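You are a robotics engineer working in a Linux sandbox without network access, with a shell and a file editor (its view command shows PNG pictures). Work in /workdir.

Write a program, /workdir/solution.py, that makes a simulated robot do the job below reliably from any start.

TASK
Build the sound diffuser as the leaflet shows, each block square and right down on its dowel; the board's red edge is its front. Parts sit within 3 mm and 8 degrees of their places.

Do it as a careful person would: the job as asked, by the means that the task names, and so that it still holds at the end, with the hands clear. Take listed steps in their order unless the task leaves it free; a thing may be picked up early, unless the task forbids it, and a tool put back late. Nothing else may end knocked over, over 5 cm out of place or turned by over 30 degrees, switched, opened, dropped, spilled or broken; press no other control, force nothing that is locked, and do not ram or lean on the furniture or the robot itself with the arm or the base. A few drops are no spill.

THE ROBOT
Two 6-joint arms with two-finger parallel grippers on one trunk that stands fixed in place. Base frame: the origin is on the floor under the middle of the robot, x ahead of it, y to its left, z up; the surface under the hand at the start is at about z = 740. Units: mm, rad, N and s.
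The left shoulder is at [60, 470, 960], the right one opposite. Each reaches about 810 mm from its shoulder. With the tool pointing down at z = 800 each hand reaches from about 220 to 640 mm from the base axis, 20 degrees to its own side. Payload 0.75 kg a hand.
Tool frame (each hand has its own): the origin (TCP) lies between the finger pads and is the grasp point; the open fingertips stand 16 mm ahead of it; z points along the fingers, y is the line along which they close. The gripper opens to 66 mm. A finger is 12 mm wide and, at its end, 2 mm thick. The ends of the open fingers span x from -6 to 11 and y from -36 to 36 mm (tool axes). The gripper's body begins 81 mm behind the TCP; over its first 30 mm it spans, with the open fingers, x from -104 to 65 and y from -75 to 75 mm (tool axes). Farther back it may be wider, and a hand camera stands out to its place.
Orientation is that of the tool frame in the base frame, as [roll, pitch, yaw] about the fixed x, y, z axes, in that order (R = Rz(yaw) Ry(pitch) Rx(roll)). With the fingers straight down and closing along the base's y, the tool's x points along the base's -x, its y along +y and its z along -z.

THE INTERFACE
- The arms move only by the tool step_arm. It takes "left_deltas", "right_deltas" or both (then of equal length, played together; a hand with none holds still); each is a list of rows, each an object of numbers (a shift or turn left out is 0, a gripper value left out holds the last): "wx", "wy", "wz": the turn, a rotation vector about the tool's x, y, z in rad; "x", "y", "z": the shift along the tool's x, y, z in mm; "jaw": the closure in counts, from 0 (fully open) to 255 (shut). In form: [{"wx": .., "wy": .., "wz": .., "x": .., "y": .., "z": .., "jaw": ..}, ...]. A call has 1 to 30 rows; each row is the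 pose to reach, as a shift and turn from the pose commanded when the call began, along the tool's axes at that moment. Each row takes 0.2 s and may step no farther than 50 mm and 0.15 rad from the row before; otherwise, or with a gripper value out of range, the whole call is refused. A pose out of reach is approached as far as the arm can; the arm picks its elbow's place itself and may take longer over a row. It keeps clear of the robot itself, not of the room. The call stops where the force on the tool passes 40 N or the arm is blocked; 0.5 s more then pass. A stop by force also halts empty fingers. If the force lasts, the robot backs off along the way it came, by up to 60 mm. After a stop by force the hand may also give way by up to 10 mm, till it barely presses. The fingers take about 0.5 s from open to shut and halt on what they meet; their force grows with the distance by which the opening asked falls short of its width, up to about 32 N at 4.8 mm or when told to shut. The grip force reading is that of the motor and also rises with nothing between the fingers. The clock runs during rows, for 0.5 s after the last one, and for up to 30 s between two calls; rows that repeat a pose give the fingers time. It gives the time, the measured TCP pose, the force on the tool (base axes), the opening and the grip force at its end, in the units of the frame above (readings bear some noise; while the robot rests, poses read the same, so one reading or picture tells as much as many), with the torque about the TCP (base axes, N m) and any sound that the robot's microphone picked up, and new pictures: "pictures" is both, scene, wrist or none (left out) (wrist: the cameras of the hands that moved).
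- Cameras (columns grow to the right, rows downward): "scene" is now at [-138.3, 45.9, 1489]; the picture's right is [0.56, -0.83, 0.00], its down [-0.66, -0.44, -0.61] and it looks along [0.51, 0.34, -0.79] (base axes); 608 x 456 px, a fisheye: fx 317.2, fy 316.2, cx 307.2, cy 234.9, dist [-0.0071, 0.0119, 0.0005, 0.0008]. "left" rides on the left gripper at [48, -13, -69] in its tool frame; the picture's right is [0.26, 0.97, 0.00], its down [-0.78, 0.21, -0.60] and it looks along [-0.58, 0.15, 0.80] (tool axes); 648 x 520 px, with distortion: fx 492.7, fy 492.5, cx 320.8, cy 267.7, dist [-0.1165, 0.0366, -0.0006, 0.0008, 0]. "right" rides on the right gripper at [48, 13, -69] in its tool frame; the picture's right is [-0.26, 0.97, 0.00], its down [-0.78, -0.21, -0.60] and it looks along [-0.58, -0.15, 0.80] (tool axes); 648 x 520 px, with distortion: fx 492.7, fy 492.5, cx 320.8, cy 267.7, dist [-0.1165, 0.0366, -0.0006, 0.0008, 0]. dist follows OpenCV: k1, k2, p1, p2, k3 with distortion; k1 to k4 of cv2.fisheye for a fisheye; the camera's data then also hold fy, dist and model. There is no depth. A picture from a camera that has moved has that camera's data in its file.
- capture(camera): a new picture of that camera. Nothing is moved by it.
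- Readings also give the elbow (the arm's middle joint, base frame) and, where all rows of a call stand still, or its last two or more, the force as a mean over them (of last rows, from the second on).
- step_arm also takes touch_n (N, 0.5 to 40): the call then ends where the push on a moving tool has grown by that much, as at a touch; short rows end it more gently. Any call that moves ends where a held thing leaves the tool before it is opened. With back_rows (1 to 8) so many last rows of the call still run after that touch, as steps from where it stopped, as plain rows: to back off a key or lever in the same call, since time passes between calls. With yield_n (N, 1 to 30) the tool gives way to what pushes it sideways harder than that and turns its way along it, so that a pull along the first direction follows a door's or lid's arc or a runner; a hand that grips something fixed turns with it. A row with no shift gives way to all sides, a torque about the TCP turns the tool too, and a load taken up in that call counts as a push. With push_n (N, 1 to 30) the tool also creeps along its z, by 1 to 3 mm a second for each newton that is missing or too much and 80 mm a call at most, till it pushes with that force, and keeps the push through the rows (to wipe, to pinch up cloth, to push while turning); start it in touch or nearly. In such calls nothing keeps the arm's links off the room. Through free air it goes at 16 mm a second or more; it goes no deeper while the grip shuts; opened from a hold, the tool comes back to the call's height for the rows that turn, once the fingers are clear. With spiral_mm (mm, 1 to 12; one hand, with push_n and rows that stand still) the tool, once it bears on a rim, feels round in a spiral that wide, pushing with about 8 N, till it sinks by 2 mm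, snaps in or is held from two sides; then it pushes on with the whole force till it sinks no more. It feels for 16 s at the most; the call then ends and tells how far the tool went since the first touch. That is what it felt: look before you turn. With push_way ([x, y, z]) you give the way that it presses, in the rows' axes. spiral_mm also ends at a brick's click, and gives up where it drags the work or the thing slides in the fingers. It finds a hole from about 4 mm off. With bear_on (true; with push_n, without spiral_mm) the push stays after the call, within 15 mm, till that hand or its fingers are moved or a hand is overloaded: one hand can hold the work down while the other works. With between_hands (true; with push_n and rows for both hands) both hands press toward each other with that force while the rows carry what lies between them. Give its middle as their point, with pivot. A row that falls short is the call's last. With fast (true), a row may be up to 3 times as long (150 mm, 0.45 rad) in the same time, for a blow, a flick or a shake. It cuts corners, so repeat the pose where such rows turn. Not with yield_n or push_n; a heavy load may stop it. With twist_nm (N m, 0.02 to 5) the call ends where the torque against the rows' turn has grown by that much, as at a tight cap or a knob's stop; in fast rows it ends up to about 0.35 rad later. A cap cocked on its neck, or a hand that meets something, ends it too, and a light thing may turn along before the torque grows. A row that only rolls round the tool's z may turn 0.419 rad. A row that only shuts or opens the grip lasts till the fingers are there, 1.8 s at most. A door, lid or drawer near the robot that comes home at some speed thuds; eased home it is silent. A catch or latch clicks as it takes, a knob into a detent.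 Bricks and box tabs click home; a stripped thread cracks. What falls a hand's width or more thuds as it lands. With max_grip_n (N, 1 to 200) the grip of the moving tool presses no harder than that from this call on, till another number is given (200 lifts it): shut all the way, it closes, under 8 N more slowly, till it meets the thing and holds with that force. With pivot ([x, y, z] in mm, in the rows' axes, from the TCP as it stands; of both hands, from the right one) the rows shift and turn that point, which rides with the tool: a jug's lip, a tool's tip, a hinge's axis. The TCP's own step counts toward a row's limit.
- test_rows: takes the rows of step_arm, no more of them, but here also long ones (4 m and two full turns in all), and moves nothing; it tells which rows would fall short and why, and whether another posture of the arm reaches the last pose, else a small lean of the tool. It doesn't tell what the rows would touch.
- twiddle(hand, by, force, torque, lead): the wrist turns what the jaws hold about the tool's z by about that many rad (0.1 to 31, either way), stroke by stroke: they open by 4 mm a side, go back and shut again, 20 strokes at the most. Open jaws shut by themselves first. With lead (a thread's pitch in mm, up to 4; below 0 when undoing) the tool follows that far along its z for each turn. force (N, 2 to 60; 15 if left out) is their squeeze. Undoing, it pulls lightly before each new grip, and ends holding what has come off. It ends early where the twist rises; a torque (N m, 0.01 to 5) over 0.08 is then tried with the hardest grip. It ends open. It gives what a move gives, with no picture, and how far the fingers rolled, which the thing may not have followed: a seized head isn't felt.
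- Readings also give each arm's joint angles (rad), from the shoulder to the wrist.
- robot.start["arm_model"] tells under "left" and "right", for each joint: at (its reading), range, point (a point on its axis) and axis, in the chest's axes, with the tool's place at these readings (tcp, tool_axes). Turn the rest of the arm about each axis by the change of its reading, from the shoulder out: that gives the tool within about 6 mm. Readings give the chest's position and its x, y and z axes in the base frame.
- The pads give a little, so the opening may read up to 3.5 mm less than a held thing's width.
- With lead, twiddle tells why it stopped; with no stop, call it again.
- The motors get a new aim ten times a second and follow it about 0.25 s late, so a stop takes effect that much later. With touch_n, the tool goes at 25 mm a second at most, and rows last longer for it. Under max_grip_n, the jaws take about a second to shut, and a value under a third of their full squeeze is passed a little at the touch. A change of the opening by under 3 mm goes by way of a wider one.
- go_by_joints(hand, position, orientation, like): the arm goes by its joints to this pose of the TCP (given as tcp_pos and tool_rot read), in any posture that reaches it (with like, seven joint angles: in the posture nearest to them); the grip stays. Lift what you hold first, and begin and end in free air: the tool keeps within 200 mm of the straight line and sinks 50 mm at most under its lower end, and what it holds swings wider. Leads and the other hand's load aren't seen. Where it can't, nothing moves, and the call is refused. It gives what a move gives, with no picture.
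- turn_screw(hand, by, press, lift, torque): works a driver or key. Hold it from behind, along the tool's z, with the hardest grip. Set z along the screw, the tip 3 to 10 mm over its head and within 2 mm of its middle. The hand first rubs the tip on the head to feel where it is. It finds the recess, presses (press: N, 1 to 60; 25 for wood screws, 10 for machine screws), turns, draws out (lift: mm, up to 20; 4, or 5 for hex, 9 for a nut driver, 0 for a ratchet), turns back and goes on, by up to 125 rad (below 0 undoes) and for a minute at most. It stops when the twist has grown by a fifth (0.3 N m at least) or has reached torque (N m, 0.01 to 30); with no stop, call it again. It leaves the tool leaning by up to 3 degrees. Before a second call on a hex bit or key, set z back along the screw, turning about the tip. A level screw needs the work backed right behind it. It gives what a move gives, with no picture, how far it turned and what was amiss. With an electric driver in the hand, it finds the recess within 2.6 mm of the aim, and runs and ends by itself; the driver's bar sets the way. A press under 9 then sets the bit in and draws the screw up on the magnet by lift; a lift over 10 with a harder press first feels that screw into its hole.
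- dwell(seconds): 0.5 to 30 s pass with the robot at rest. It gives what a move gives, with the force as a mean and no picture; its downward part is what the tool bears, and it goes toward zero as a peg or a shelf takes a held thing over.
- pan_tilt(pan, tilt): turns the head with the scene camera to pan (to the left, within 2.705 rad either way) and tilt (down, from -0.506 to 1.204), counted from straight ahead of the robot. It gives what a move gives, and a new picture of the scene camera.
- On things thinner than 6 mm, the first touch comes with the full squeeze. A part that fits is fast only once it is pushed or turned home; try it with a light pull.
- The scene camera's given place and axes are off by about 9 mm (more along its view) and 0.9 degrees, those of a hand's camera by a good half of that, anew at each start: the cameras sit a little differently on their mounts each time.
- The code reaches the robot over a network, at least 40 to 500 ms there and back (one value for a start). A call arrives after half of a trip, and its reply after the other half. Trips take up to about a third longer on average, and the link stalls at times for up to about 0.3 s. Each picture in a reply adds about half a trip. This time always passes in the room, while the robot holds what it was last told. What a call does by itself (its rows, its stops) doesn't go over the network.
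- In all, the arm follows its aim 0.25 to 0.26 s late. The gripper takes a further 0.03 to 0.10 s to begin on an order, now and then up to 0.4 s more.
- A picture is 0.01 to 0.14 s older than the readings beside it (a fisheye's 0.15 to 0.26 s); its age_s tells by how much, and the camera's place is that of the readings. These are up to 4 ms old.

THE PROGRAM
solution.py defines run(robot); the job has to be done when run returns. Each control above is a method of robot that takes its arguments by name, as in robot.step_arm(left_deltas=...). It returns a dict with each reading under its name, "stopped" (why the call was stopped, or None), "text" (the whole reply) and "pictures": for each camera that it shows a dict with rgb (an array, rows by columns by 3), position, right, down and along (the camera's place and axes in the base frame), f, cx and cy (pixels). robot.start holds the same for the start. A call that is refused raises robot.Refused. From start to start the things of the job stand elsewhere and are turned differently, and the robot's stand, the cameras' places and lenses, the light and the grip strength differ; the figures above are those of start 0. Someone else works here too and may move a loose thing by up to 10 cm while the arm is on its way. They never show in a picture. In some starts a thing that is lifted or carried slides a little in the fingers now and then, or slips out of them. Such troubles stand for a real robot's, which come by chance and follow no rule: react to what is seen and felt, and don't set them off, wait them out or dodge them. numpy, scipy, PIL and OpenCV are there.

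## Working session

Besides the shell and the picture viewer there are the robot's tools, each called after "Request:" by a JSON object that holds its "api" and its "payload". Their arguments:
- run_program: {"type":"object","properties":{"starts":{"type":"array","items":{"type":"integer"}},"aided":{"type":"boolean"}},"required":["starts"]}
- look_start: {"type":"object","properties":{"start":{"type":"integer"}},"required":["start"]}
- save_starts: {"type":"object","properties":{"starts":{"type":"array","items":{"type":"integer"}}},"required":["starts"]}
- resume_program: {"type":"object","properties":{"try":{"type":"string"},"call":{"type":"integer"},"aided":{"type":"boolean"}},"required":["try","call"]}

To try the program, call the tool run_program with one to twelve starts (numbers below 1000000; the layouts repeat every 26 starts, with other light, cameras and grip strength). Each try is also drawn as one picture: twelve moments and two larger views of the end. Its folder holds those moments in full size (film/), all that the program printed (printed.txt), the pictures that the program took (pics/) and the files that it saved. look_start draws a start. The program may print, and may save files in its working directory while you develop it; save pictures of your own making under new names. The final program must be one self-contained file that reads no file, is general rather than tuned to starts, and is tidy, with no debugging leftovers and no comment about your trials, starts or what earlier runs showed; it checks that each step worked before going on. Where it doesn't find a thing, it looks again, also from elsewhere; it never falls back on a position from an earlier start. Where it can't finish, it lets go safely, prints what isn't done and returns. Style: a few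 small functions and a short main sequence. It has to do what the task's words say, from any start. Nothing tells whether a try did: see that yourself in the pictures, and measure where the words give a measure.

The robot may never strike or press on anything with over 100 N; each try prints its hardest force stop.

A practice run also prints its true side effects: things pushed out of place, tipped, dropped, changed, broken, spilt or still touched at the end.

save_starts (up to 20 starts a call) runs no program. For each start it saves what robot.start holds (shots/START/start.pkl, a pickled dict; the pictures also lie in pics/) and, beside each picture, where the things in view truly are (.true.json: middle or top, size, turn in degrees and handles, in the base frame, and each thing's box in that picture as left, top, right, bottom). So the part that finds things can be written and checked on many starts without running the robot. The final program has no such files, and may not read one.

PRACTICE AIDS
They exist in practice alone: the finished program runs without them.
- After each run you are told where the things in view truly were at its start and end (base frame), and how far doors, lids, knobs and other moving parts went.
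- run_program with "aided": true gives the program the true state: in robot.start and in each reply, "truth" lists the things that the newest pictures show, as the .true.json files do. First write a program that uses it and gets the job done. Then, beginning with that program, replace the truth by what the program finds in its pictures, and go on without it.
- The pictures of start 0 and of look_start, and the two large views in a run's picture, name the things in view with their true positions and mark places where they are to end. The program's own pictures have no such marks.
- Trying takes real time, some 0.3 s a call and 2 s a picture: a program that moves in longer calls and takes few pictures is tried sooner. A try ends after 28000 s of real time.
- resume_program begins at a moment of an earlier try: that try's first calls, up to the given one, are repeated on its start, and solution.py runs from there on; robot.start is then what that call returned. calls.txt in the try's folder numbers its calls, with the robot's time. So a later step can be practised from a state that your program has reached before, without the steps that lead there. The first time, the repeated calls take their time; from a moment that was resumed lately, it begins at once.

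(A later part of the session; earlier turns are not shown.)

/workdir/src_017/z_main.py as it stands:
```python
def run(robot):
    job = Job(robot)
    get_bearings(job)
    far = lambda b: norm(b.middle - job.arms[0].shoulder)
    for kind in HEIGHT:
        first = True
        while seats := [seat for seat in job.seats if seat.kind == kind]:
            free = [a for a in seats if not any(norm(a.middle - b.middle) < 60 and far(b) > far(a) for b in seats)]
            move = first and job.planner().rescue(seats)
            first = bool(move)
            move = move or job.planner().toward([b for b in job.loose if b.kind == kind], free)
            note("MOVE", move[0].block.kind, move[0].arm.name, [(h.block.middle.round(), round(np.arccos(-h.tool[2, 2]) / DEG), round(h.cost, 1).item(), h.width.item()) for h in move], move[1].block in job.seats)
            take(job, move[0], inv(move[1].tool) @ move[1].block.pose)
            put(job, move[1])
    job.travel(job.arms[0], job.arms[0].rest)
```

```bash
cd /workdir && cat src/c_view.py
```

```text
# ---------------------------------------------------------------- pictures

WORK_AREA = ((230.0, 780.0), (-270.0, 480.0))
SHADE_HEIGHT = 1302.0


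class Picture:
    """A picture with its lens and the camera's pose."""

    def __init__(self, picture):
        self.rgb = np.asarray(picture["rgb"], np.float32)
        self.lens, self.grey = picture, None
        self.pose = shift(*picture["position"])
        self.pose[:3, :3] = np.c_[picture["right"], picture["down"], picture["along"]]
        self.clear = np.pad(np.ones(np.subtract(self.rgb.shape[:2], 8), np.uint8), 4)

    @property
    def eye(self):
        return self.pose[:3, 3]

    def colours(self):
        """For each kind of block, the pixels that have its colour."""
        grey = table_grey([self]) if self.grey is None else self.grey
        red, green, blue = cv2.split(np.log((cv2.GaussianBlur(self.rgb, (0, 0), 1.2) / grey + 0.02)))
        warm, yellow = red - green, green - blue
        masks = {"cream": (yellow > 0.17) & (warm < 0.75 * yellow) & (warm > -0.05),
                 "orange": (warm + yellow > 1.0) & (yellow > 0.7 * warm),
                 "teal": warm < -0.22,
                 "brown": (warm > 0.16) & (warm + yellow < 1.0) & (abs(yellow - 0.8 * warm) < 0.5 * warm)}
        return {kind: mask.astype(np.uint8) for kind, mask in masks.items()}

    def project(self, points, pose=None):
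        local = carry(inv(self.pose if pose is None else pose), points)
        flat = local[..., :2] / np.maximum(local[..., 2:], 1)
        radius, k = norm(flat, axis=-1, keepdims=True) + 1e-9, self.lens["dist"]
        if self.lens["model"] == "fisheye":
            angle = np.arctan(radius)
            flat = flat / radius * angle * np.polyval(np.r_[k[::-1], 1], angle ** 2)
        else:
            square, skew = np.minimum(radius, 1.5) ** 2, np.array([k[3], k[2]])
            flat = (flat * (np.polyval([k[4], k[1], k[0], 1], square) + 2 * (flat @ skew)[..., None])
                    + square * skew)
        return flat * [self.lens["f"], self.lens["fy"]] + [self.lens["cx"], self.lens["cy"]]

    def at(self, image, points):
        return pixels(image, self.project(points))

    def shows(self, points, boxes=(), margin=1.5):
        seen = self.at(self.clear, points) > 0.99
        for box in boxes:
            seen &= ~box.hides(self.eye, points, margin)
        return seen


class View(Picture):
    """A picture from a hand's camera."""

    def __init__(self, arm, picture):
        super().__init__(picture)
        self.arm, self.readings, self.width = arm, arm.readings(), arm.read("width")
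        self.frame, self.load = self.clear, arm.load
        self.locate()

    def locate(self):
        """Places the camera, and masks the fingers and their load, by the arm's calibration."""
        self.pose = self.arm.corrected(*self.readings) @ self.arm.mount
        self.grey, self.clear = self.arm.grey, self.frame.copy()
        shapes = [[outer[1] + 900 * unit(outer[0] - outer[1]), outer[1], inner[0],
                   inner[0] + 900 * unit(inner[1] - inner[0])]
                  for outer, _, inner in self.project(finger_edges(self.width), self.arm.mount)]
        shapes += [self.project(self.load.surface(), self.arm.mount)] if self.load else []
        for shape in map(cv2.convexHull, map(np.int32, shapes)):
            cv2.fillPoly(self.clear, [shape], 0)
            cv2.polylines(self.clear, [shape], True, 0, 12)


def pixels(image, places):
    """The image's values at pixel places of any shape; zero outside of it."""
    flat = np.clip(places.reshape(-1, 2), -9, 9999).astype(np.float32)
    rows = np.pad(flat, ((0, 512 - len(flat) % 512), (0, 0))).reshape(-1, 512, 2)
    values = cv2.remap(image, rows, None, cv2.INTER_LINEAR).reshape((-1,) + image.shape[2:])
    return values[:len(flat)].reshape(places.shape[:-1] + image.shape[2:])


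def plane(z, step):
    return lattice(*(np.arange(*span, step) for span in WORK_AREA), [z])[:, :, 0]


def table_grey(pictures):
    grid = lattice(np.arange(310, 680, 10), np.arange(-70, 390, 10), [TABLE]).reshape(-1, 3)
    rgb = np.vstack([each.at(cv2.blur(each.rgb, (5, 5)), grid[each.shows(grid)]) for each in pictures]) + 1
    return np.median(rgb / rgb[:, 1:2], axis=0) * np.median(rgb[:, 1])


def along_edges(edges, count):
    """Points spread along each edge, with the edge's direction at each."""
    part = ((np.arange(count) + 0.5) / count)[:, None]
    points = edges[:, None, 0] * (1 - part) + edges[:, None, 1] * part
    return points.reshape(-1, 3), np.repeat(unit(edges[:, 1] - edges[:, 0]), count, 0)


def find_edges(rgb, places, normals, span, mask=None):
    """Seeks an edge along each normal, if given one where the mask ends. Gives offsets and contrasts."""
    offsets = np.arange(-span - 5, span + 5.1, 0.5)
    grid = (places[:, None, None] + offsets[:, None, None] * normals[:, None, None]
            + np.arange(-4, 5)[:, None] * (normals[:, ::-1] * [-1, 1])[:, None, None])
    grid = np.clip(grid, 0, np.subtract(rgb.shape[1::-1], 1))
    profile = pixels(rgb, grid).mean(2)
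    slope = (ndimage.gaussian_filter1d(profile, 2, axis=1, order=1)
             / (ndimage.gaussian_filter1d(profile, 12, axis=1) + 6))
    shade = slope.mean(2)
    contrast = 7 * np.sqrt(shade ** 2 + 4 * ((slope - shade[..., None]) ** 2).sum(2))
    peaks = (contrast == ndimage.maximum_filter1d(contrast, 3, axis=1)) & (abs(offsets) <= span)
    if mask is not None:
        window = np.r_[[1] * 8, [0] * 13] / 8
        inside, outside = (ndimage.correlate1d(pixels(mask, grid).mean(2), each, mode="nearest")
                           for each in (window, window[::-1]))
        peaks &= inside - outside * (contrast < 0.25) > 0.55
    best = np.maximum((contrast * peaks / (1 + (offsets / span) ** 2)).argmax(1), 1)
    rows = np.arange(len(best))
    before, here, after = (contrast[rows, best + k] for k in (-1, 0, 1))
    fine = np.clip((before - after) / np.minimum(before - 2 * here + after, -1e-9), -1, 1) / 4
    return offsets[best] + fine, here * peaks[rows, best]


def dowel_heads(picture, guesses, span):
    """Centres each guess on a bright disc within span. Gives the points and which were found."""
    bright = picture.rgb @ np.float32([0.6, 1, -0.6]) + 6
    ticks = np.arange(-span - 7, span + 7.1, 0.5)
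    patch = lattice(ticks, ticks, [0])[:, :, 0]
    values = ndimage.gaussian_filter(picture.at(bright, guesses[:, None, None] + patch), (0, 4, 4))
    values *= norm(patch, axis=2) <= span
    points = guesses + patch.reshape(-1, 3)[values.reshape(len(guesses), -1).argmax(1)]
    patch = patch[norm(patch, axis=2) < 7]
    radius = norm(patch, axis=1)
    for _ in range(3):
        values = picture.at(bright, points[:, None] + patch)
        values /= np.maximum(np.median(values[:, radius < 2], axis=1, keepdims=True), 1)
        weights = np.clip((values - 0.55) / 0.15, 0, 1) * (radius < 5.5)
        points = points + weights @ patch / np.maximum(weights.sum(1, keepdims=True), 1)
    area = weights.sum(1) / 4
    return points, (area > 28) & (area < 64)


def find_board(picture):
    """The board's pose and its dowels' heads, by the dowels' pattern and the red edge, or None."""
    grid = plane(TABLE + DOWEL_HEADS[0, 2], 2)
    bright = np.log(picture.at(picture.rgb @ np.float32([0.6, 1, -0.6]), grid).clip(0) + 12)
    ring = abs(np.hypot(*np.mgrid[-5:6, -5:6]) - 4.5) < 0.5
    spots = ndimage.gaussian_filter(bright, 0.8) - ndimage.percentile_filter(bright, 85, footprint=ring)
    heads = grid[(spots == ndimage.maximum_filter(spots, 9)) & (spots > 0.15) & picture.shows(grid)]
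    strip = lattice(np.arange(-70, 71, 20), np.arange(-95, -74, 2), [BOARD_SIZE[2]])[:, :, 0]
    best, most = None, 8
    for a, b in itertools.permutations(heads, 2):
        if abs(norm(b - a) - 2 * PITCH) > 9:
            continue
        for dowel in DOWEL_HEADS[[0, 1, 4, 5, 8, 9, 12]]:
            pose = shift(*a) @ turn("z", heading(b - a)) @ shift(*-dowel)
            apart = norm(carry(pose, DOWEL_HEADS)[:, None] - heads, axis=2)
            score = np.clip(1 - (apart.min(1) / 14) ** 2, 0, 1).sum()
            if score > most:
                rgb = picture.at(picture.rgb, carry(pose, strip)) + 5
                if np.sum((rgb[..., 0] / rgb[..., 1]).max(1) > 1.6) >= 4:
                    best, most = (pose, heads[apart.argmin(1)], apart.min(1) < 12), score
    return best


def find_lamp(picture):
    """Points on the floor lamp, whose shade hangs over the left elbow, by the shade's rim; or None."""
    angles = np.arange(0, 360, 7.5) * DEG
    rings = [carry(turn("z", 36.5 * DEG) @ turn("y", -7.5 * DEG),
                   np.c_[np.full(len(angles), depth), radius * np.cos(angles), radius * np.sin(angles)])
             for depth, radius in ((0, 84), (25, 67), (50, 52), (85, 40), (116, 25))]
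    slope = np.sqrt(ndimage.gaussian_gradient_magnitude(np.log(picture.rgb[..., 2] + 10), 1.5))
    middle = np.array([310.0, 425.0, SHADE_HEIGHT])
    for step, count in ((5, 24), (1, 6)):
        ticks = np.arange(-count, count + 1) * step
        places = middle + lattice(ticks, ticks, ticks[abs(ticks) < 45]).reshape(-1, 1, 3)
        score = picture.at(slope, places + rings[0]).mean(1)
        middle = places[score.argmax(), 0]
    note("lamp", middle, score.max())
    pole = lattice([148.5], [55.5], np.arange(-500, 20, 20)).reshape(-1, 3)
    return np.vstack(rings + [pole]) + [*middle[:2], SHADE_HEIGHT] if score.max() > 0.2 else None


# ---------------------------------------------------------------- calibration

def sight_board(view):
    """The camera's pose in the board's frame, if nearly all dowels are in the picture."""
    found = find_board(view)
    if found is None or found[2].sum() < 13:
        return None
    heads, good = dowel_heads(view, found[1], 2)
    good &= found[2]
    if good.sum() < 10:
        return None
    guess, seen = inv(found[0]) @ view.pose, view.project(heads[good])
    fit = least_squares(lambda step: (view.project(DOWEL_HEADS[good], nudge(guess, step)) - seen).ravel(),
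                        np.zeros(6), loss="soft_l1", f_scale=0.2, x_scale=[1] * 3 + [0.003] * 3)
    return nudge(guess, fit.x) if np.median(abs(fit.fun)) < 0.3 else None


def sight_fingers(views):
    """Finds the open fingers, which stay put from view to view. Gives a measure of a mount's misfit."""
    view, rgb = views[0], np.mean([view.rgb for view in views], axis=0)
    points, ways = along_edges(finger_edges(WIDE_OPEN).reshape(-1, 2, 3), 10)
    slope = ndimage.gaussian_gradient_magnitude(np.log(rgb.sum(2) + 20), 3)
    ticks = np.arange(-18, 18.1, 1.2)
    shifts = lattice(ticks, ticks, ticks).reshape(-1, 1, 3)
    score = np.sqrt(pixels(slope, view.project(points - shifts, view.arm.bracket))).sum(1)
    mount = shift(*shifts[score.argmax(), 0]) @ view.arm.bracket

    def misfit(trial):
        return ((view.project(points, trial) - places) * normals).sum(1)[good] - offsets[good]

    for span in (10, 5, 3):
        places = view.project(points, mount)
        normals = unit(view.project(points + 0.1 * ways, mount) - places)[:, ::-1] * [-1, 1]
        offsets, contrast = find_edges(rgb, places, normals, span)
        good = (contrast > 0.15) & (pixels(view.frame, places) > 0.99)
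        mount = shift(*least_squares(lambda step: misfit(shift(*step) @ mount), np.zeros(3),
                                     loss="soft_l1").x) @ mount
    return misfit


def calibrate(arms, views, board_pose):
    """Fits both arms' errors and the board's pose to the views. Gives the board."""
    sights = [(view, view.sight) for view in views if view.sight is not None]
    fingers = [sight_fingers([view for view in views if view.arm is arm]) for arm in arms]
    spread = np.r_[np.tile(ERROR_SPREAD, len(arms)), 50, 50, 0.2]
    heads = shift(z=DOWEL_HEADS[0, 2])

    def adopt(values):
        for arm, errors in zip(arms, np.split((values * spread)[:-3], len(arms))):
            arm.errors = errors
        x, y, yaw = (values * spread)[-3:]
        return nudge(board_pose, [x, y, 0, 0, 0, yaw])

    def misfit(values):
        board = adopt(values)
        parts = [gap(board @ heads, view.arm.corrected(*view.readings) @ view.arm.mount @ inv(sight) @ heads)
                 / np.repeat([0.3, 0.08 * DEG], 3) for view, sight in sights]
        return np.concatenate(parts + [measure(arm.mount) for arm, measure in zip(arms, fingers)] + [values])

    fit = least_squares(misfit, np.zeros(len(spread)), loss="soft_l1", f_scale=2.5, max_nfev=25, ftol=1e-4)
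    board = Box("board", adopt(fit.x), BOARD_SIZE)
    for view in views:
        view.locate()
    note("calibrated", len(sights), len(views), fit.nfev, np.round(fit.fun[:6 * len(sights)].reshape(-1, 6).std(0), 2), np.round(np.median(abs(fit.fun[6 * len(sights):-len(spread)])), 2), np.round(fit.x, 1), board.middle, heading(board.pose[:, 0]) / DEG)
    return board


def viewpoints(arm, point, rolls, distances, swings=(0,)):
    """Tool poses from which the point shows between the fingertips, the steepest first."""
    slant = np.arctan2(*(arm.bracket - PINCH)[[0, 2], 3] * [1, -1])
    for lean, swing, roll, distance in itertools.product(range(0, 50, 7), swings, rolls, distances):
        sight = pointing(heading(point - arm.shoulder) + swing * DEG, lean * DEG)
        pose = (shift(*point) @ sight @ shift(z=-distance) @ turn("z", -arm.sign * roll * DEG)
                @ turn("x", -arm.sign * 8 * DEG) @ turn("y", slant) @ inv(PINCH))
        if pose[2, 3] > TABLE + 165 and 240 < pose[0, 3] < 610 and arm.reaches(pose, 3):
            if pose[2, 2] < -0.65 and np.all(abs(arm.inverse(pose)[[3, 5]]) < [1.0, 2.4]):
                yield pose


def varied(arm, poses, count):
    """So many of the poses, with postures as unlike as can be."""
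    joints = np.array([arm.inverse(pose) for pose in poses]) * [3, 3, 2, 1, 1.5, 1]
    chosen = [0]
    while len(chosen) < min(count, len(poses)):
        chosen.append(norm(joints[:, None] - joints[chosen], axis=2).min(1).argmax())
    return [poses[k] for k in sorted(chosen, key=lambda k: joints[k, 5])]
```

```bash
cd /workdir && cat src/d_find.py
```

```text
# ---------------------------------------------------------------- finding the blocks

# How far a fit may move a thing, in mm and rad.
ON_TABLE = np.array([10, 10, 0.01, 1e-4, 1e-4, 0.3])
CLOSE_BY = np.array([2, 2, 0.5, 1e-4, 1e-4, 0.02])
ON_DOWEL = np.array([1, 1, 0.01, 1e-4, 1e-4, 0.05])
ANYHOW = np.array([10, 10, 10, 0.3, 0.3, 0.3])
IN_HAND = np.array([3, 0.3, 3, 0.005, 0.04, 0.005])


def trace(view, box, things, span):
    """Points on the box's visible outline, their normals, and how many mm off the picture has them."""
    points, ways, normals = box.outline(view.eye)
    seen = view.shows(points, [thing for thing in things if thing is not box])
    points, ways, normals = points[seen], ways[seen], normals[seen]
    places = view.project(points)
    across = unit(view.project(points + 0.1 * ways) - places)[:, ::-1] * [-1, 1]
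    scale = ((view.project(points + 0.1 * normals) - places) * across).sum(1) * 10
    reach = max(2, round(span * view.lens["f"] / norm(box.middle - view.eye)))
    offsets, contrast = find_edges(view.rgb, places, across * np.sign(scale)[:, None], reach,
                                   view.colours.get(box.kind))
    offsets /= abs(scale)
    good = (contrast > 0.08) & view.shows(points + offsets[:, None] * normals)
    return points, normals, np.where(good, offsets, np.inf)


def robust_step(rows, offsets, prior, spread, scale):
    """The step that best explains the offsets, held toward the prior; far-off ones count little."""
    good = np.isfinite(offsets)
    rows, offsets, step = rows[good], offsets[good], np.zeros(len(spread))
    for width in (scale, scale / 2, scale / 3, scale / 4):
        weighted = rows.T / (1 + ((offsets - rows @ step) / width) ** 2) ** 2 / (1.2 * width) ** 2
        step = np.linalg.solve(weighted @ rows + np.diag(spread ** -2.0),
                               weighted @ offsets + prior / spread ** 2)
    return step


def fit(views, boxes, things, spread, spans=(6, 3, 1.5), axes=np.eye(3)):
    """Moves the boxes, all as one, onto their outlines in the views. Tells which points match."""
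    guess, axes = boxes[0].frame, np.kron(np.eye(2), axes)
    for span in spans:
        traces = [trace(view, box, things, span) for view in views for box in boxes]
        points, normals, offsets = map(np.concatenate, zip(*traces))
        frame, rows = boxes[0].frame, np.c_[normals, np.cross(points - boxes[0].middle, normals)] @ axes
        step = robust_step(rows, offsets, gap(frame, guess) @ axes, spread, span)
        for box in boxes:
            box.pose = nudge(frame, axes @ step) @ inv(frame) @ box.pose
    return abs(offsets - rows @ step) < 0.6 * span


def share(matches):
    return matches.sum() / max(len(matches), 12)


def refuted(matches):
    return np.sum(~matches) > max(0.55 * len(matches), 15)


def best_views(views, block, things, count=5):
    showing = [view for view in views if view.shows(block.middle, things)]
    return sorted(showing, key=lambda view: unit(block.middle - view.eye)[2])[:count]


def resting(kind, x, y, yaw, lying):
    pose = shift(x, y, TABLE) @ turn("z", yaw)
    if lying:
        pose = pose @ shift(-HEIGHT[kind] / 2, 0, SIDE / 2) @ turn("y", np.pi / 2)
    return Box(kind, pose)


def likely_blocks(views, kind, lying):
    """Blocks of this kind wherever the views agree on a top face of its colour and size."""
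    length, height = (HEIGHT[kind], SIDE) if lying else (SIDE, HEIGHT[kind])
    grid, votes, voters = plane(TABLE + height, 2), 0.0, 0.2
    for view in views:
        top, foot = view.project(grid), view.project(grid - [0, 0, height - 4])
        solid = np.uint8(sum(view.colours.values()) >= view.clear)
        own = pixels(view.colours[kind] & view.clear, top)
        votes = votes + own * (1 - pixels(1 - solid, foot))
        voters = voters + pixels(view.clear, top) * (1 - 0.7 * (pixels(solid, top) > own))
    agreed, scores, yaws = np.float32(votes / voters), [], np.arange(0, 180 if lying else 90, 6) * DEG
    ticks = np.arange(-int(length / 4) - 12, int(length / 4) + 13) * 2
    for yaw in yaws:
        beyond = (abs(carry(turn("z", -yaw), lattice(ticks, ticks, [0])[:, :, 0]))
                  - [length / 2, SIDE / 2, SIDE]).max(2)
        inside, around = beyond < -1, abs(beyond - 4) < 3
        scores.append(cv2.filter2D(agreed, -1, inside / inside.sum() - around / around.sum()))
    best = np.max(scores, axis=0)
    peaks = (best == ndimage.maximum_filter(best, 17)) & (best > 0.35)
    return [resting(kind, x, y, yaw, lying)
            for (x, y, _), yaw in zip(grid[peaks], yaws[np.argmax(scores, axis=0)[peaks]])]


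def seek_board(views, board, riders):
    """The motion of the board after which the tops of the things on it best have their colours."""
    ticks, tries = np.arange(-120, 121, 4), []
    shifts = lattice(ticks, ticks, [0]).reshape(-1, 1, 3)
    for yaw in np.arange(-45, 46, 3) * DEG:
        spin = board.pose @ turn("z", yaw) @ inv(board.pose)
        tops = [carry(spin @ box.frame, lattice((-0.6, 0.6), (-0.6, 0.6), [1]).reshape(-1, 3) * box.half) for box in riders]
        score = sum((view.at(view.colours[box.kind], top + shifts).sum(1)
                     for view in views for box, top in zip(riders, tops)), np.zeros(len(shifts)))
        score = ndimage.gaussian_filter(score.reshape(len(ticks), -1), 1)
        tries.append((score.max(), shift(*shifts[score.argmax(), 0]) @ spin))
    return max(tries, key=operator.itemgetter(0))[1]


def find_tumbled(views, kind, known, ground):
    """A block of this kind that lies anyhow, on or against other things; or None."""
    corner, step = np.r_[ground.min(0) - 50, TABLE], 6
    grid = lattice(*map(np.arange, corner, np.r_[ground.max(0) + 50, TABLE + 170], [step] * 3))
    likely = sum(view.at(view.colours[kind] & view.clear, grid) for view in views) > 1
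    likely[likely] = distances(grid[likely], known).min(0) > 1
    seen = np.array([view.shows(grid[likely], known) for view in views])
    coloured = np.array([view.at(view.colours[kind], grid[likely]) for view in views])
    agreed = np.zeros(likely.shape)
    agreed[likely] = ((seen * coloured).sum(0) / (seen.sum(0) + 0.5)) ** 2
    middle = grid.reshape(-1, 3)[ndimage.gaussian_filter(agreed, 2, mode="constant").argmax()]
    body = lattice((-1, 1), (-1, 1), (-1, 0, 1)).reshape(-1, 3) * (Box(kind, None).half - 3)
    chance, found = np.random.default_rng(0), []
    for _ in range(8):
        frame = shift(*middle)
        for far, wide in ((12, 2.0), (7, 0.4), (4, 0.2), (2, 0.1)):
            steps = chance.normal(0, np.repeat([far, wide], 3), (6000, 6))
            points = Rotation.from_rotvec(steps[:, 3:]).as_matrix() @ frame[:3, :3] @ body.T
            points += (frame[:3, 3] + steps[:, :3] - corner)[..., None]
            score = ndimage.map_coordinates(agreed, points.swapaxes(0, 1) / step, order=1).sum(1)
            frame = nudge(frame, steps[score.argmax()])
        block = Box(kind, frame @ shift(z=-HEIGHT[kind] / 2))
        if showing := best_views(views, block, known, 8):
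            found.append((share(fit(showing, [block], known, ANYHOW, (10, 8, 6, 4, 3, 2))), block))
    note("tumbled", kind, middle, [round(each[0], 2).item() for each in found])
    best, block = max(found, key=operator.itemgetter(0), default=(0, None))
    return block if best > 0.5 else None


def find_blocks(views, known, wanted):
    """Blocks of the wanted kinds that stand or lie flat on the table, besides the known things."""
    found, wanted = [], collections.Counter(wanted)

    def score(block):
        showing = best_views(views, block, known + found)
        if not showing or distances(block.middle, known + found).min() < 10:
            return 0
        return share(fit(showing, [block], known + found, ON_TABLE, (6, 3, 2)))

    likely = [block for kind in wanted for lying in (False, True) for block in likely_blocks(views, kind, lying)]
    for block in sorted(likely, key=score, reverse=True):
        note("candidate", block.kind, block.upright, block.middle, round(score(block), 2))
        if wanted[block.kind] and score(block) > 0.55:
            found.append(block)
            wanted[block.kind] -= 1
    return found


def is_reversed(views, block, things):
    """Whether the views show the block's hole, a dark spot, at its head rather than at its foot."""
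    angles, evidence = np.arange(0, 360, 30) * DEG, 0.0
    rings = np.array([1, 3, 8, 11])[:, None, None] * np.c_[np.cos(angles), np.sin(angles), 0 * angles]
    for view, end in itertools.product(views, (1, -1)):
        points = carry(block.frame, rings + [0, 0, end * block.half[2]])
        facing = end * unit(view.eye - points[0, 0]) @ block.pose[:3, 2]
        if facing > 0.25 and view.shows(points, [thing for thing in things if thing is not block]).all():
            inner, outer = np.median(view.at(view.rgb, points).sum(2).reshape(2, -1), axis=1) + 1
            note("hole", block.kind, block.middle.round(), end, round(facing, 2), round(inner / outer, 2))
            evidence += end * facing * np.clip(0.75 - inner / outer, -0.2, 0.2)
    return evidence > 0
```

```bash
cd /workdir && cat src/e_plan.py
```

```text
# ---------------------------------------------------------------- planning

GRIP_DEPTH = {"cream": 12.0, "orange": 15.0, "teal": 15.0, "brown": 15.0}
OPENINGS = np.array([46.0, 52.0, 60.0])
SLANTS = range(0, 55, 6)
Hold = collections.namedtuple("Hold", "cost arm block tool width rise blockers")
Route = collections.namedtuple("Route", "cost holds onward")
NO_ROUTE = Route(np.inf, [], {})
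by_cost = operator.attrgetter("cost")


@functools.cache
def hand_points(width):
    """Points on the outside of the fingers, the rail, the two cameras and the wrist."""
    parts = [lattice((-33, -11, 11, 33), np.linspace(-75, 75, 9), (-81, -111)),
             lattice((41, 65), (-26, 0, 26), (-62, -88)),
             lattice((-107, -81, -55), (-22, 0, 22), (-98, -140)),
             lattice((-35, 0, 35), (-35, 0, 35), (-140, -170, -200))]
    for back in (0, 3, 7, 11, 15, 20, 25, 30, 37, 45, 55, 65, 80):
        low, high, inner, outer = (np.interp(back, (0, 30, 65), values) for values in (
            (-1.3, -12, -24), (8.4, 19, 31), (0, 3, 6), (2.7, 15.3, 23)))
        ys = np.outer((1, -1), (width / 2 + inner, width / 2 + outer)).ravel()
        parts.append(lattice(np.linspace(low, high, 5), ys, [15.5 - back]))
    return np.vstack([part.reshape(-1, 3) for part in parts])


def fences(ground):
    """Boxes for the table, the leaflets behind the job's ground and the other kit to its right."""
    (near, right), far = ground.min(0), ground[:, 0].max()
    return [Box("table", shift(500, 0, TABLE - 400), (2000, 2000, 400)),
            Box("leaflet", shift(far + 10, 0, TABLE) @ turn("y", 24 * DEG) @ shift(50), (100, 1000, 350)),
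            *(Box("kit", shift(near + back + 300, right - aside - 200, TABLE), (600, 400, height))
              for back, aside, height in ((30, 17, 50), (-100, 28, 68), (110, 38, 108)))]


def rate_hold(arm, block, tool, things, loose):
    """The hold with its cost, opening and the loose blocks in its way; None where there is no room."""
    if not arm.reaches(tool, 4):
        return None
    body = block.surface()
    tops = [thing.top for thing in things if thing.kind in HEIGHT and thing.distance(body).min() < 10]
    rise = max(max(tops, default=0) - block.bottom, block.top - (tool @ PINCH)[2, 3]) + 12
    if not arm.reaches(shift(z=rise) @ tool, 4):
        return None
    stretched = arm.inverse(shift(z=rise - 8) @ tool)[1] - arm.inverse(shift(z=rise) @ tool)[1] < 0.002
    skew = np.arccos(min(1, abs(tool[:3, 1] @ block.pose[:3, :3]).max()))
    breadth = (SIDE + 10 * np.sin(skew)) / np.cos(skew)
    points = np.array([hand_points(width) for width in OPENINGS])
    room = (distances(carry(tool, points), things) + 0.03 * (points[..., 2] - 15)).min(-1)
    loaded = np.vstack([points[1], carry(inv(tool), body)])
    for raised in (shift(z=rise + up) @ tool for up in (30, 70)):
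        if not arm.reaches(raised):
            room = np.minimum(room, distances(carry(arm.leaned(raised), loaded), things).min(-1)[:, None] - 2)
    in_way = (room < 3.5) & np.array([[thing in loose] for thing in things])
    room = np.minimum(np.where(in_way, np.inf, room).min(0), (OPENINGS - breadth) / 2)
    costs = np.where(room > 2.5, 16 / np.maximum(room - 1, 1) + 8 * in_way.sum(0), np.inf)
    best, (twist, pitch, roll) = costs.argmin(), arm.inverse(tool)[3:]
    cost = (costs[best] + 6 * (1 + tool[2, 2]) + (twist / 1.2) ** 2 + (roll / 2.2) ** 2 + (0.3 / pitch) ** 2
            + 20 / arm.lamp_gap(tool) + 2.5 * stretched)
    blockers = list(itertools.compress(things, in_way[:, best]))
    return Hold(cost, arm, block, tool, OPENINGS[best], rise, blockers) if cost < np.inf else None


def extend(routes, ends):
    """The cheapest way on from any of the routes to a place that is given by its holds."""
    return min((Route(route.cost + hold.cost + ends[key].cost + 3, route.holds + [hold, ends[key]], ends)
                for route in routes for key, hold in route.onward.items() if key in ends),
               key=by_cost, default=NO_ROUTE)


def cheapest(holds):
    return min((hold.cost for hold in holds.values()), default=np.inf)


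class Planner:
    """Plans a move: a hold that takes a block and one that puts it down. Loose blocks may be moved."""

    def __init__(self, arms, things, loose, ground):
        self.arms, self.things, self.loose, self.ground = arms, things, loose, ground

    def without(self, block):
        return Planner(self.arms, [thing for thing in self.things if thing is not block], self.loose, self.ground)

    def sparing(self, block):
        return Planner(self.arms, self.things, [other for other in self.loose if other is not block], self.ground)

    def holds(self, block, arms, slants=range(-180, 180, 6), skews=(0,)):
        """The best hold on the block for each arm and each slant of the fingers to the block's axis."""
        things = [thing for thing in self.things if thing is not block and thing.distance(block.middle) < 210]
        pinch, best = block.pose @ shift(z=HEIGHT[block.kind] - GRIP_DEPTH[block.kind]), {}
        for slant, side, skew in itertools.product(slants, range(0, 360, 90), skews):
            tool = pinch @ pointing((side + skew) * DEG, slant * DEG) @ inv(PINCH)
            for arm in arms if tool[2, 2] < -0.39 else ():
                hold = rate_hold(arm, block, tool, things, self.loose)
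                if hold:
                    hold = hold._replace(cost=hold.cost + abs(skew) / 3)
                    best[arm, slant] = min(hold, best.get((arm, slant), hold), key=by_cost)
        return best

    def start(self, block):
        """The holds on a block where it is; askew ones too, if it is hard to reach."""
        holds = self.holds(block, self.arms)
        if cheapest(holds) > 7:
            holds = self.holds(block, self.arms, skews=(0, -8, 8, -16, 16, -24, 24))
        return Route(0, [], holds)

    def stops(self, block, count, lying=False):
        """Ways to put the block down on free ground, at spots that are handy for both arms."""
        grid = plane(TABLE + 10, 12)
        grid = grid[inset(self.ground, grid) > 22]
        things = [thing for thing in self.without(block).things if thing.kind != "table"]
        room = distances(grid, things).min(0)
        cost, spots = norm(grid[:, :2] - [370, 60], axis=1) - 4 * np.minimum(room, 75), []
        for point in grid[room > 40][cost[room > 40].argsort()]:
            if len(spots) < count and all(norm(point - spot) > 45 for spot in spots):
                spots.append(point)
        stops = [resting(block.kind, *spot[:2], heading(spot - self.arms[0].shoulder) + yaw * DEG, lying)
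                 for spot in spots for yaw in (range(0, 360, 45) if lying else (0, -25, 25))]
        return [stop for stop in stops if distances(stop.surface(), things).min() > 10]

    def route(self, block, seats, stopovers):
        """The cheapest route of the block to one of the seats, with so many stops on the table."""
        others = self.without(block)
        routes = [self.start(block) if stopovers else Route(0, [], self.holds(block, self.arms[:1], SLANTS))]
        for remaining in range(stopovers, 0, -1):
            stops = self.stops(block, 5) + (self.stops(block, 3, True) if remaining > 1 or not block.upright else [])
            routes = [extend(routes, others.holds(stop, self.arms)) for stop in stops]
        ends = [{key: hold._replace(cost=hold.cost + (key[1] / 20) ** 2)
                 for key, hold in others.holds(seat, self.arms[:1], SLANTS).items()} for seat in seats]
        return min((extend(routes, each) for each in ends), key=by_cost)

    def toward(self, blocks, seats):
        """The next move toward seating one of the blocks, or None."""
        best = NO_ROUTE
        for stopovers, fair in enumerate((16, 60, 80, 100)):
            best = min([best] + [self.route(block, seats, stopovers) for block in blocks], key=by_cost)
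            if best.cost < fair:
                return self.begin(best.holds, [], lambda planner: planner.toward(blocks, seats))
        return None

    def aside(self, block, reserved):
        """The next move toward setting the block down somewhere handy, clear of the reserved holds."""
        start, others, best = self.start(block), self.without(block), NO_ROUTE
        taken = [np.vstack([carry(hold.tool, hand_points(hold.width)), hold.block.surface()]) for hold in reserved]
        for stop in self.stops(block, 8, abs(block.pose[2, 2]) < 0.7):
            if all(stop.distance(points).min() > 12 for points in taken):
                route = extend([start], others.holds(stop, self.arms))
                later = cheapest({key: hold for key, hold in route.onward.items() if key[0] is self.arms[0]})
                best = min(best, route._replace(cost=route.cost + min(later, 30) / 2), key=by_cost)
        return self.begin(best.holds, reserved, lambda planner: planner.aside(block, reserved)) if best.holds else None

    def unload(self, arm):
        """The best hold that puts the arm's load, as it sits, down on the table; or None."""
        stops = [Box(stop.kind, stop.pose @ turn("z", side * DEG)) for side in range(0, 360, 90)
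                 for lying in (False, True) for stop in self.stops(arm.load, 8, lying)]
        holds = filter(None, (rate_hold(arm, stop, arm.carrying(stop), self.things, []) for stop in stops))
        return min(holds, key=lambda hold: hold.cost - 10 * hold.block.upright, default=None)

    def begin(self, holds, reserved, replan):
        """A route's first move, or the move that clears its way."""
        for blocker in [blocker for hold in holds for blocker in hold.blockers][:1]:
            return self.sparing(holds[0].block).aside(blocker, reserved + holds) or replan(self.sparing(blocker))
        return holds[:2]

    def rescue(self, seats):
        """The next move toward fetching a block that would be shut in once the seats are filled."""
        fixed = [thing for thing in self.things if thing not in self.loose]
        for block in self.loose:
            now, later = (Planner(self.arms, things, [], self.ground) for things in (fixed, fixed + seats))
            cost = cheapest(later.start(block).onward)
            move = cost > 10 and cost > cheapest(now.start(block).onward) + 3 and self.aside(block, [])
            if move:
                return move
        return None

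    def moves(self, seats):
        """Moves that go on with the leaflet's present step, the most urgent first."""
        kind = min((seat.kind for seat in seats), key=HEIGHT.get)
        seats = [seat for seat in seats if seat.kind == kind]
        for block in sorted(self.loose, key=lambda block: -block.bottom):
            if block.bottom > TABLE + 5 or abs(block.pose[2, :3]).max() < 0.99:
                yield self.aside(block, [])
        if len(seats) == sum(row.count(kind) for row in LEAFLET):
            yield self.rescue(seats)
        for seat in sorted(seats, key=lambda seat: -norm(seat.middle - self.arms[0].shoulder)):
            yield self.toward([block for block in self.loose if block.kind == kind], [seat])
```

```bash
cd /workdir && cat src/f_job.py src/z_main.py; cat dev.py
```

```text
# ---------------------------------------------------------------- keeping track

HEAD_POSES = ((0.3, 0.75), (0.1, 0.9), (0.55, 0.6))
SURVEY = {"left": ((360, 310), (360, 130), (540, 40), (660, 150), (650, 340), (510, 320)),
          "right": ((340, -90), (370, 30), (510, -10), (640, 0), (630, -110), (490, -100))}
LAMP_VIEWPOINT = shift(230, 20, 1120) @ pointing(76 * DEG, 78 * DEG)


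class Job:
    """The two arms, and what is known of the things on the table."""

    def __init__(self, robot):
        self.robot, self.arms = robot, [Arm(robot, "left"), Arm(robot, "right")]
        self.board = self.ground = None
        self.loose, self.seats, self.seated = [], [], []

    @property
    def parts(self):
        return [self.board] + self.loose + self.seated

    def planner(self):
        things = self.parts + [Dowel(seat) for seat in self.seats] + fences(self.ground)
        return Planner(self.arms, things, self.loose, self.ground)

    def travel(self, arm, pose):
        """Takes the hand and its load to the pose, over everything; the other arm makes way first."""
        for other in self.arms:
            if other is not arm and other.goal is not other.rest and pose is not arm.rest:
                self.travel(other, other.rest)
        top = max([TABLE + 100] + [block.top for block in self.loose + self.seated])
        hang = -(arm.load.surface() @ np.c_[arm.goal[2, :3], pose[2, :3], -UP]).min() if arm.load else 0
        arm.travel(pose, top + 15 + max(hang, 40))

    def view(self, arm, point, distances=(170, 220), rolls=(0, -35, 35)):
        """A list with a picture of the point from above; empty if the arm cannot take one."""
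        for pose in itertools.islice(viewpoints(arm, point, rolls, distances, (0, 45, 90)), 1):
            self.travel(arm, shift(z=max(0, TABLE + 260 - pose[2, 3]) if arm.load else 0) @ pose)
            if not arm.load and arm.read("width") < WIDE_OPEN - 2:
                arm.open(WIDE_OPEN)
            return [arm.look()]
        return []

    def survey(self, arm, attempt):
        """Pictures of the arm's side of the table; each attempt takes them from elsewhere."""
        aside = 40 * min(attempt, 1) * np.array([np.cos(2.4 * attempt), np.sin(2.4 * attempt)])
        return [view for spot, roll in itertools.product(SURVEY[arm.name], (-35, 35))
                for view in self.view(arm, np.r_[spot + aside, TABLE + 40], (260, 210), [roll])]

    def move_board(self, motion):
        for box in [self.board] + self.seated + self.seats:
            box.pose = motion @ box.pose

    def track_board(self, views, spread, spans):
        """Moves the board, its blocks and its seats to where the views have them, unless they refute it."""
        boxes = [copy.copy(box) for box in [self.board] + self.seated] + [Dowel(seat) for seat in self.seats]
        matches = fit(views, boxes, boxes + self.loose, spread, spans)
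        note("  board", round(share(matches), 2), gap(self.board.pose, boxes[0].pose)[[0, 1, 2, 5]] / [1, 1, 1, DEG], len(matches))
        keep("board", (views, self.parts, self.seats))
        if refuted(matches):
            return False
        self.move_board(boxes[0].pose @ inv(self.board.pose))
        return True

    def sits(self, views, block):
        """Whether the views leave no doubt that the seated block is square and down on its dowel."""
        seen = copy.copy(block)
        matches = fit(views, [seen], [part for part in self.parts if part is not block], ON_DOWEL, (3, 1.5))
        askew = abs(gap(self.board.pose, seen.pose)[5])
        note("  seated", round(share(matches), 2), round(askew / DEG, 1), gap(block.pose, seen.pose)[:2], len(matches), block.kind)
        return not refuted(matches) and norm(seen.middle - block.middle) < 2.5 and askew < 6 * DEG

    def shows_stray(self, view):
        """Whether something of a block's colour covers ground that should be bare."""
        grid = plane(TABLE, 3)
        bare = view.shows(grid, self.parts, 4) & (inset(self.ground, grid) > 0) & (norm(grid - view.eye, axis=2) < 420)
        covered = sum(view.at(mask, grid) for mask in view.colours.values()) > 0
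        return ndimage.binary_erosion(bare & covered, np.ones((9, 9))).any()


def scan_room(job):
    """Finds the lamp, if there is one, with the head's camera. Gives the board's rough pose."""
    found, left = None, job.arms[0]
    for pan, tilt in HEAD_POSES:
        scene = Picture(job.robot.pan_tilt(pan=pan, tilt=tilt)["pictures"]["scene"])
        keep("scene", scene)
        found, left.lamp = found or find_board(scene), find_lamp(scene) if left.lamp is None else left.lamp
        if found and left.lamp is not None:
            break
    found = found or next(filter(None, map(find_board, job.survey(left, 0))), None)
    if not found:
        raise Trouble("the board is not to be seen")
    return found[0]


def get_bearings(job, attempt):
    """Finds the board and the lamp, calibrates both arms and finds the blocks."""
    rough, views, (left, right) = scan_room(job), [], job.arms
    job.travel(right, LAMP_VIEWPOINT)
    lamp_view = right.look()
    for arm in (right, left):
        poses = viewpoints(arm, rough[:3, 3] + 25 * UP, range(-120, 121, 30), (170, 220, 280), range(-60, 61, 30))
        for pose in varied(arm, list(poses), 9):
            job.travel(arm, pose)
            views.append(arm.look())
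        views += job.survey(arm, attempt)
        arm.grey = table_grey([view for view in views if view.arm is arm])
    job.board = calibrate(job.arms, views, rough)
    lamp_view.locate()
    keep("lamp", (lamp_view, left.lamp))
    keep("survey", (job.arms, views, job.board))
    if (lamp := find_lamp(lamp_view)) is not None:
        left.lamp, left.lamp_margin = lamp, 25.0
    job.seats = [Box(kind, job.board.pose @ shift(*place)) for kind, place in CELLS]
    job.loose = find_blocks(views, job.parts, [seat.kind for seat in job.seats])
    job.ground = np.vstack([part.surface() for part in job.parts])[:, :2]
    note("found", len(job.loose))


def take_stock(job, attempt):
    """Looks over the whole table again, and finds the board and every block anew."""
    views = [view for arm in job.arms[::-1] for view in job.survey(arm, attempt)]
    close = [view for roll in (-70, 0, 70) for view in job.view(job.arms[0], job.board.middle, (280, 230), [roll])]
    keep("stock", (views + close, job.parts, job.seats, job.ground))
    job.loose, views = [], views + close
    if not job.track_board(views, ON_TABLE, (8, 4, 2, 1)):
        job.move_board(seek_board(close, job.board, job.seated + [Dowel(seat) for seat in job.seats]))
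        if not job.track_board(views, ON_TABLE, (8, 4, 2, 1)):
            raise Trouble("the board is not to be seen")
    for block in [block for block in job.seated if not job.sits(close, block)]:
        job.seated.remove(block)
        job.seats.append(block)
    wanted = collections.Counter(seat.kind for seat in job.seats)
    job.loose = find_blocks(views, job.parts, wanted)
    for kind in (wanted - collections.Counter(block.kind for block in job.loose)).elements():
        job.loose += filter(None, [find_tumbled(views, kind, job.parts, job.ground)])
    for block in list(job.loose):
        if is_reversed(views, block, job.parts):
            block.pose = block.frame @ turn("x", np.pi) @ shift(z=-block.half[2])
        for seat in job.seats:
            if seat.kind == block.kind and block.upright and seat.distance(block.surface()).max() < 1.8:
                job.loose.remove(block)
                job.seats.remove(seat)
                job.seated.append(seat)
    note("STOCK", len(job.loose), len(job.seated), [(b.kind, b.middle.round(), b.pose[:3, 2]) for b in job.loose if not b.upright or b.bottom > 745])


# ---------------------------------------------------------------- handling

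PRESS = 5.0


def locate(job, hold, wary):
    """Checks from above that the hold's block, or free place, is as it was last seen."""
    for view in job.view(hold.arm, hold.block.middle):
        keep("pre", (view, hold.block, job.parts, job.ground))
        if hold.block in job.loose:
            before = hold.block.middle
            matches = fit([view], [hold.block], job.parts, ON_TABLE)
            note("  pre", round(share(matches), 2), hold.block.middle - before)
            if refuted(matches) or norm(hold.block.middle - before) > 5:
                raise Trouble(f"a {hold.block.kind} block is not where it was")
        if wary and job.shows_stray(view):
            raise Trouble("a block has been moved")


def take(job, hold, reach, grip):
    """Grips the block with the tool at reach in the block's frame, and lifts it."""
    arm, block, tip = hold.arm, hold.block, PINCH[:3, 3]
    arm.open(hold.width)
    job.travel(arm, shift(z=hold.rise + 6) @ block.pose @ reach)
    view, seen = arm.look(), copy.copy(block)
    matches = fit([view], [seen], [part for part in job.parts if part is not block], CLOSE_BY)
    keep("hover", (view, seen, job.parts))
    note("  hover", round(share(matches), 2), gap(block.pose, seen.pose)[[0, 1, 2, 5]] / [1, 1, 1, DEG], len(matches))
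    if refuted(matches):
        raise Trouble(f"a {block.kind} block is not where it was")
    tool = seen.pose @ reach
    arm.settle(shift(z=hold.rise) @ tool, tip, 1.2)
    arm.follow(line(arm.goal, tool))
    note("  down", arm.miss(tool, tip))
    if 1.5 < arm.miss(tool, tip)[2] < 8:
        arm.follow([shift(z=-arm.miss(tool, tip)[2]) @ tool])
    if norm(arm.miss(tool, tip)) > 5:
        raise Trouble("the fingers met something")
    arm.open(0)
    if not SIDE - 4 < arm.read("width") < SIDE + 9:
        arm.open(hold.width)
        raise Trouble(f"the fingers missed a {block.kind} block")
    job.loose.remove(block)
    arm.load = Box(block.kind, grip)
    arm.follow(line(tool, shift(z=hold.rise) @ tool))
    check_load(arm)


def check_load(arm):
    """Looks how the block sits in the fingers, in which it may have slid or swung. Gives the picture."""
    view, tool, fits = arm.look(), arm.pose, []
    if view.width < SIDE - 6:
        raise Trouble(f"a {arm.load.kind} block slipped out")
    view.clear = view.frame
    for swing, slide in itertools.product((0, -12, 12, -28, 28, -45, 45), (0, -7)):
        swung = tool @ PINCH @ turn("y", swing * DEG) @ inv(PINCH)
        block = Box(arm.load.kind, shift(z=slide) @ swung @ arm.load.pose)
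        fits.append((share(fit([view], [block], [], IN_HAND, (6, 3, 1.5, 1), tool[:3, :3])), block))
        if fits[-1][0] > 0.8:
            break
    best, block = max(fits, key=operator.itemgetter(0))
    keep("load", (view, block))
    note("  load", round(best, 2), view.width, (gap(arm.load.pose, inv(tool) @ block.pose) / np.repeat([1, DEG], 3))[::2], len(fits))
    if best > 0.35:
        arm.load.pose = inv(tool) @ block.pose
    view.locate()
    return view


def lower(arm, place, rise, slack):
    """Sinks the load to its place, swaying where it catches, and presses. Tells whether it is down."""
    aside, sways = np.zeros(2), [3.0, 2.5, 2.0, 1.2]

    def miss():
        return (arm.pose @ arm.load.pose - place.pose)[:3, 3]

    for height in [*np.arange(14, rise - 2, 7)[::-1], 5, 0]:
        arm.follow([shift(*aside, height) @ arm.carrying(place)], 0 if height else PRESS)
        note("  lower", round(height), miss() - [0, 0, height], arm.read("ft_force"))
        aside, limit = np.clip(aside - 0.4 * miss()[:2] * (height > 5), -2, 2), height + 4 if height else slack
        while miss()[2] > limit:
            check_load(arm)
            if not sways or norm(gap(arm.goal, arm.carrying(place))[3:]) > 4 * DEG:
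                return False
            if miss()[2] > limit:
                circle = np.r_[0, sways.pop() * np.exp(1j * np.arange(0, 451, 45) * DEG), 0]
                arm.follow([shift(at.real, at.imag, miss()[2] - 1) @ arm.carrying(place) for at in circle], PRESS)
                note("  sway", miss(), arm.read("ft_force"))
    return True


def put(job, hold):
    """Sets the load down in the hold's place, on the table or on its dowel, and lets go."""
    arm, place, on_board = hold.arm, hold.block, hold.block in job.seats
    job.travel(arm, shift(z=hold.rise + 6) @ arm.carrying(place))
    for _ in range(3):
        view = check_load(arm)
        if on_board and not job.track_board([view], CLOSE_BY * [1, 1, 0.2, 1, 1, 0.3], (5, 3, 1.5, 1)):
            raise Trouble("the board is not where it was")
        over = shift(z=hold.rise - 6) @ arm.carrying(place)
        room = distances(carry(arm.carrying(place), hand_points(OPENINGS[0])), job.planner().things).min()
        if room < 0.5 or arm.leaned(over) is not over:
            raise Trouble(f"a {place.kind} block has shifted too far in the fingers")
        arm.settle(over, arm.load.pose[:3, 3], 0.6 if on_board else 2.5)
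        if lower(arm, place, hold.rise - 6, 1.8 if on_board else 5):
            break
        arm.follow(line(arm.goal, shift(z=12) @ over))
    else:
        raise Trouble(f"a {place.kind} block does not go down")
    arm.open(min(hold.width, arm.read("width") + 13))
    arm.load = None
    (job.seated if on_board else job.loose).append(place)
    job.seats = [seat for seat in job.seats if seat is not place]
    arm.follow(line(arm.goal, over))


def check_seat(job, block):
    views = job.view(job.arms[0], (job.board.middle + block.middle) / 2, (250, 200))
    if not (views and job.track_board(views, ON_TABLE, (8, 4, 2, 1.5)) and job.sits(views, block)):
        raise Trouble(f"a {block.kind} block does not sit right")


def free_hands(job):
    """Gets both arms under command, opens hands that hold nothing, and takes them to their rest."""
    for arm in job.arms:
        if arm.goal is None:
            arm.restart(arm.rest)
        elif arm.order is None:
            arm.back_off()
        if arm.read("width") < SIDE - 6:
            arm.load = None
        if arm.goal is not arm.rest:
            job.travel(arm, arm.rest)


# ---------------------------------------------------------------- the job

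ATTEMPTS = 14


def build(job):
    """Moves block after block, till all are seated."""
    for arm in job.arms:
        if arm.load:
            hold = job.planner().unload(arm)
            note("MOVE", arm.load.kind, arm.name, "unload", hold and [(hold.block.middle.round(), round(np.arccos(-hold.tool[2, 2]) / DEG), round(hold.cost, 1).item(), 0)])
            if not hold:
                raise Trouble("there is no room to put a block down")
            put(job, hold)
    for count in itertools.count():
        if not job.seats:
            return
        keep("state", (job.arms, job.board, job.loose, job.seats, job.seated, job.ground))
        move = next(filter(None, job.planner().moves(job.seats)), None)
        if not move or count > 45:
            raise Trouble("no block for the next dowel can be reached")
        note("MOVE", move[0].block.kind, move[0].arm.name, [(h.block.middle.round(), round(np.arccos(-h.tool[2, 2]) / DEG), round(h.cost, 1).item(), h.width.item()) for h in move], move[1].block in job.seats)
        source, target = move
        reach = inv(source.block.pose) @ source.tool
        if target.block not in job.seats:
            locate(job, target, wary=count > 0)
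        locate(job, source, wary=count > 0)
        take(job, source, reach, inv(target.tool) @ target.block.pose)
        put(job, target)
        if target.block in job.seated:
            check_seat(job, target.block)


def run(robot):
    job = Job(robot)
    for attempt in range(ATTEMPTS):
        try:
            free_hands(job)
            (take_stock if job.board else get_bearings)(job, attempt)
            build(job)
            free_hands(job)
            return
        except (Trouble, robot.Refused) as trouble:
            note("TROUBLE", trouble)
    print(f"Not done: {len(CELLS) - len(job.seated)} blocks are not on their dowels.")
import sys; sys.path.insert(0,'/workdir')
import pickle,time,shutil,traceback,copy,numpy as np,cv2
import main_dev as M
np.set_printoptions(suppress=True,linewidth=250,precision=2)
class Rec:
    def __init__(s,robot): s.robot=robot; s.start=robot.start; s.Refused=robot.Refused; s.log=[]; s.n=0; s.t=0; s.truth=None
    def __getattr__(s,k):
        f=getattr(s.robot,k)
        def g(**kw):
            r=f(**kw); s.n+=1; s.t=r.get('time',s.t); s.truth=r.get('truth',s.truth)
            s.log.append((k,kw,{a:b for a,b in r.items() if a!='pictures'}))
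            ex=[l for l in r['text'].split('\n') if l.split(':')[0] not in r and l!='taken']
            if ex or r.get('stopped') or 'sound' in r['text']: M.note('REPLY',k,ex,r.get('stopped'),[l for l in r['text'].split('\n') if 'sound' in l])
            return r
        return g
def slim(o):
    if isinstance(o,M.Arm): c=M.Chain(o.name); c.errors=o.errors.copy(); c.lamp=o.lamp; c.grey=o.grey; c.lamp_margin=o.lamp_margin; return c
    if isinstance(o,M.View): return dict(view=1,arm=slim(o.arm),readings=o.readings,width=o.width,pose=o.pose.copy(),lens={k:v for k,v in o.lens.items() if k!='rgb'},png=cv2.imencode('.png',o.rgb.astype(np.uint8))[1],sight=getattr(o,'sight',None),load=copy.deepcopy(o.load))
    if isinstance(o,(list,tuple)): return [slim(x) for x in o]
    return copy.deepcopy(o)
def run(robot):
    shutil.copy('/workdir/main_dev.py','main_used.py')
    r=Rec(robot); f=open('out.txt','w'); K=open('keep.pkl','wb'); t0=time.time()
    def note(*a): print(f'[{r.n} {r.t:.0f}s]',*a,file=f,flush=True)
    def keep(tag,o):
        if tag=='board' and len(o[0])>3: return
        pickle.dump((tag,r.n,slim(o),r.truth),K); K.flush()
    M.note=note; M.keep=keep; M.REC=r
    try: M.run(r)
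    except Exception: note(traceback.format_exc()); print('CRASH',traceback.format_exc()[-120:])
    finally:
        note('real',round(time.time()-t0),'cpu',round(time.process_time())); pickle.dump(r.log,open('rec.pkl','wb'))
```

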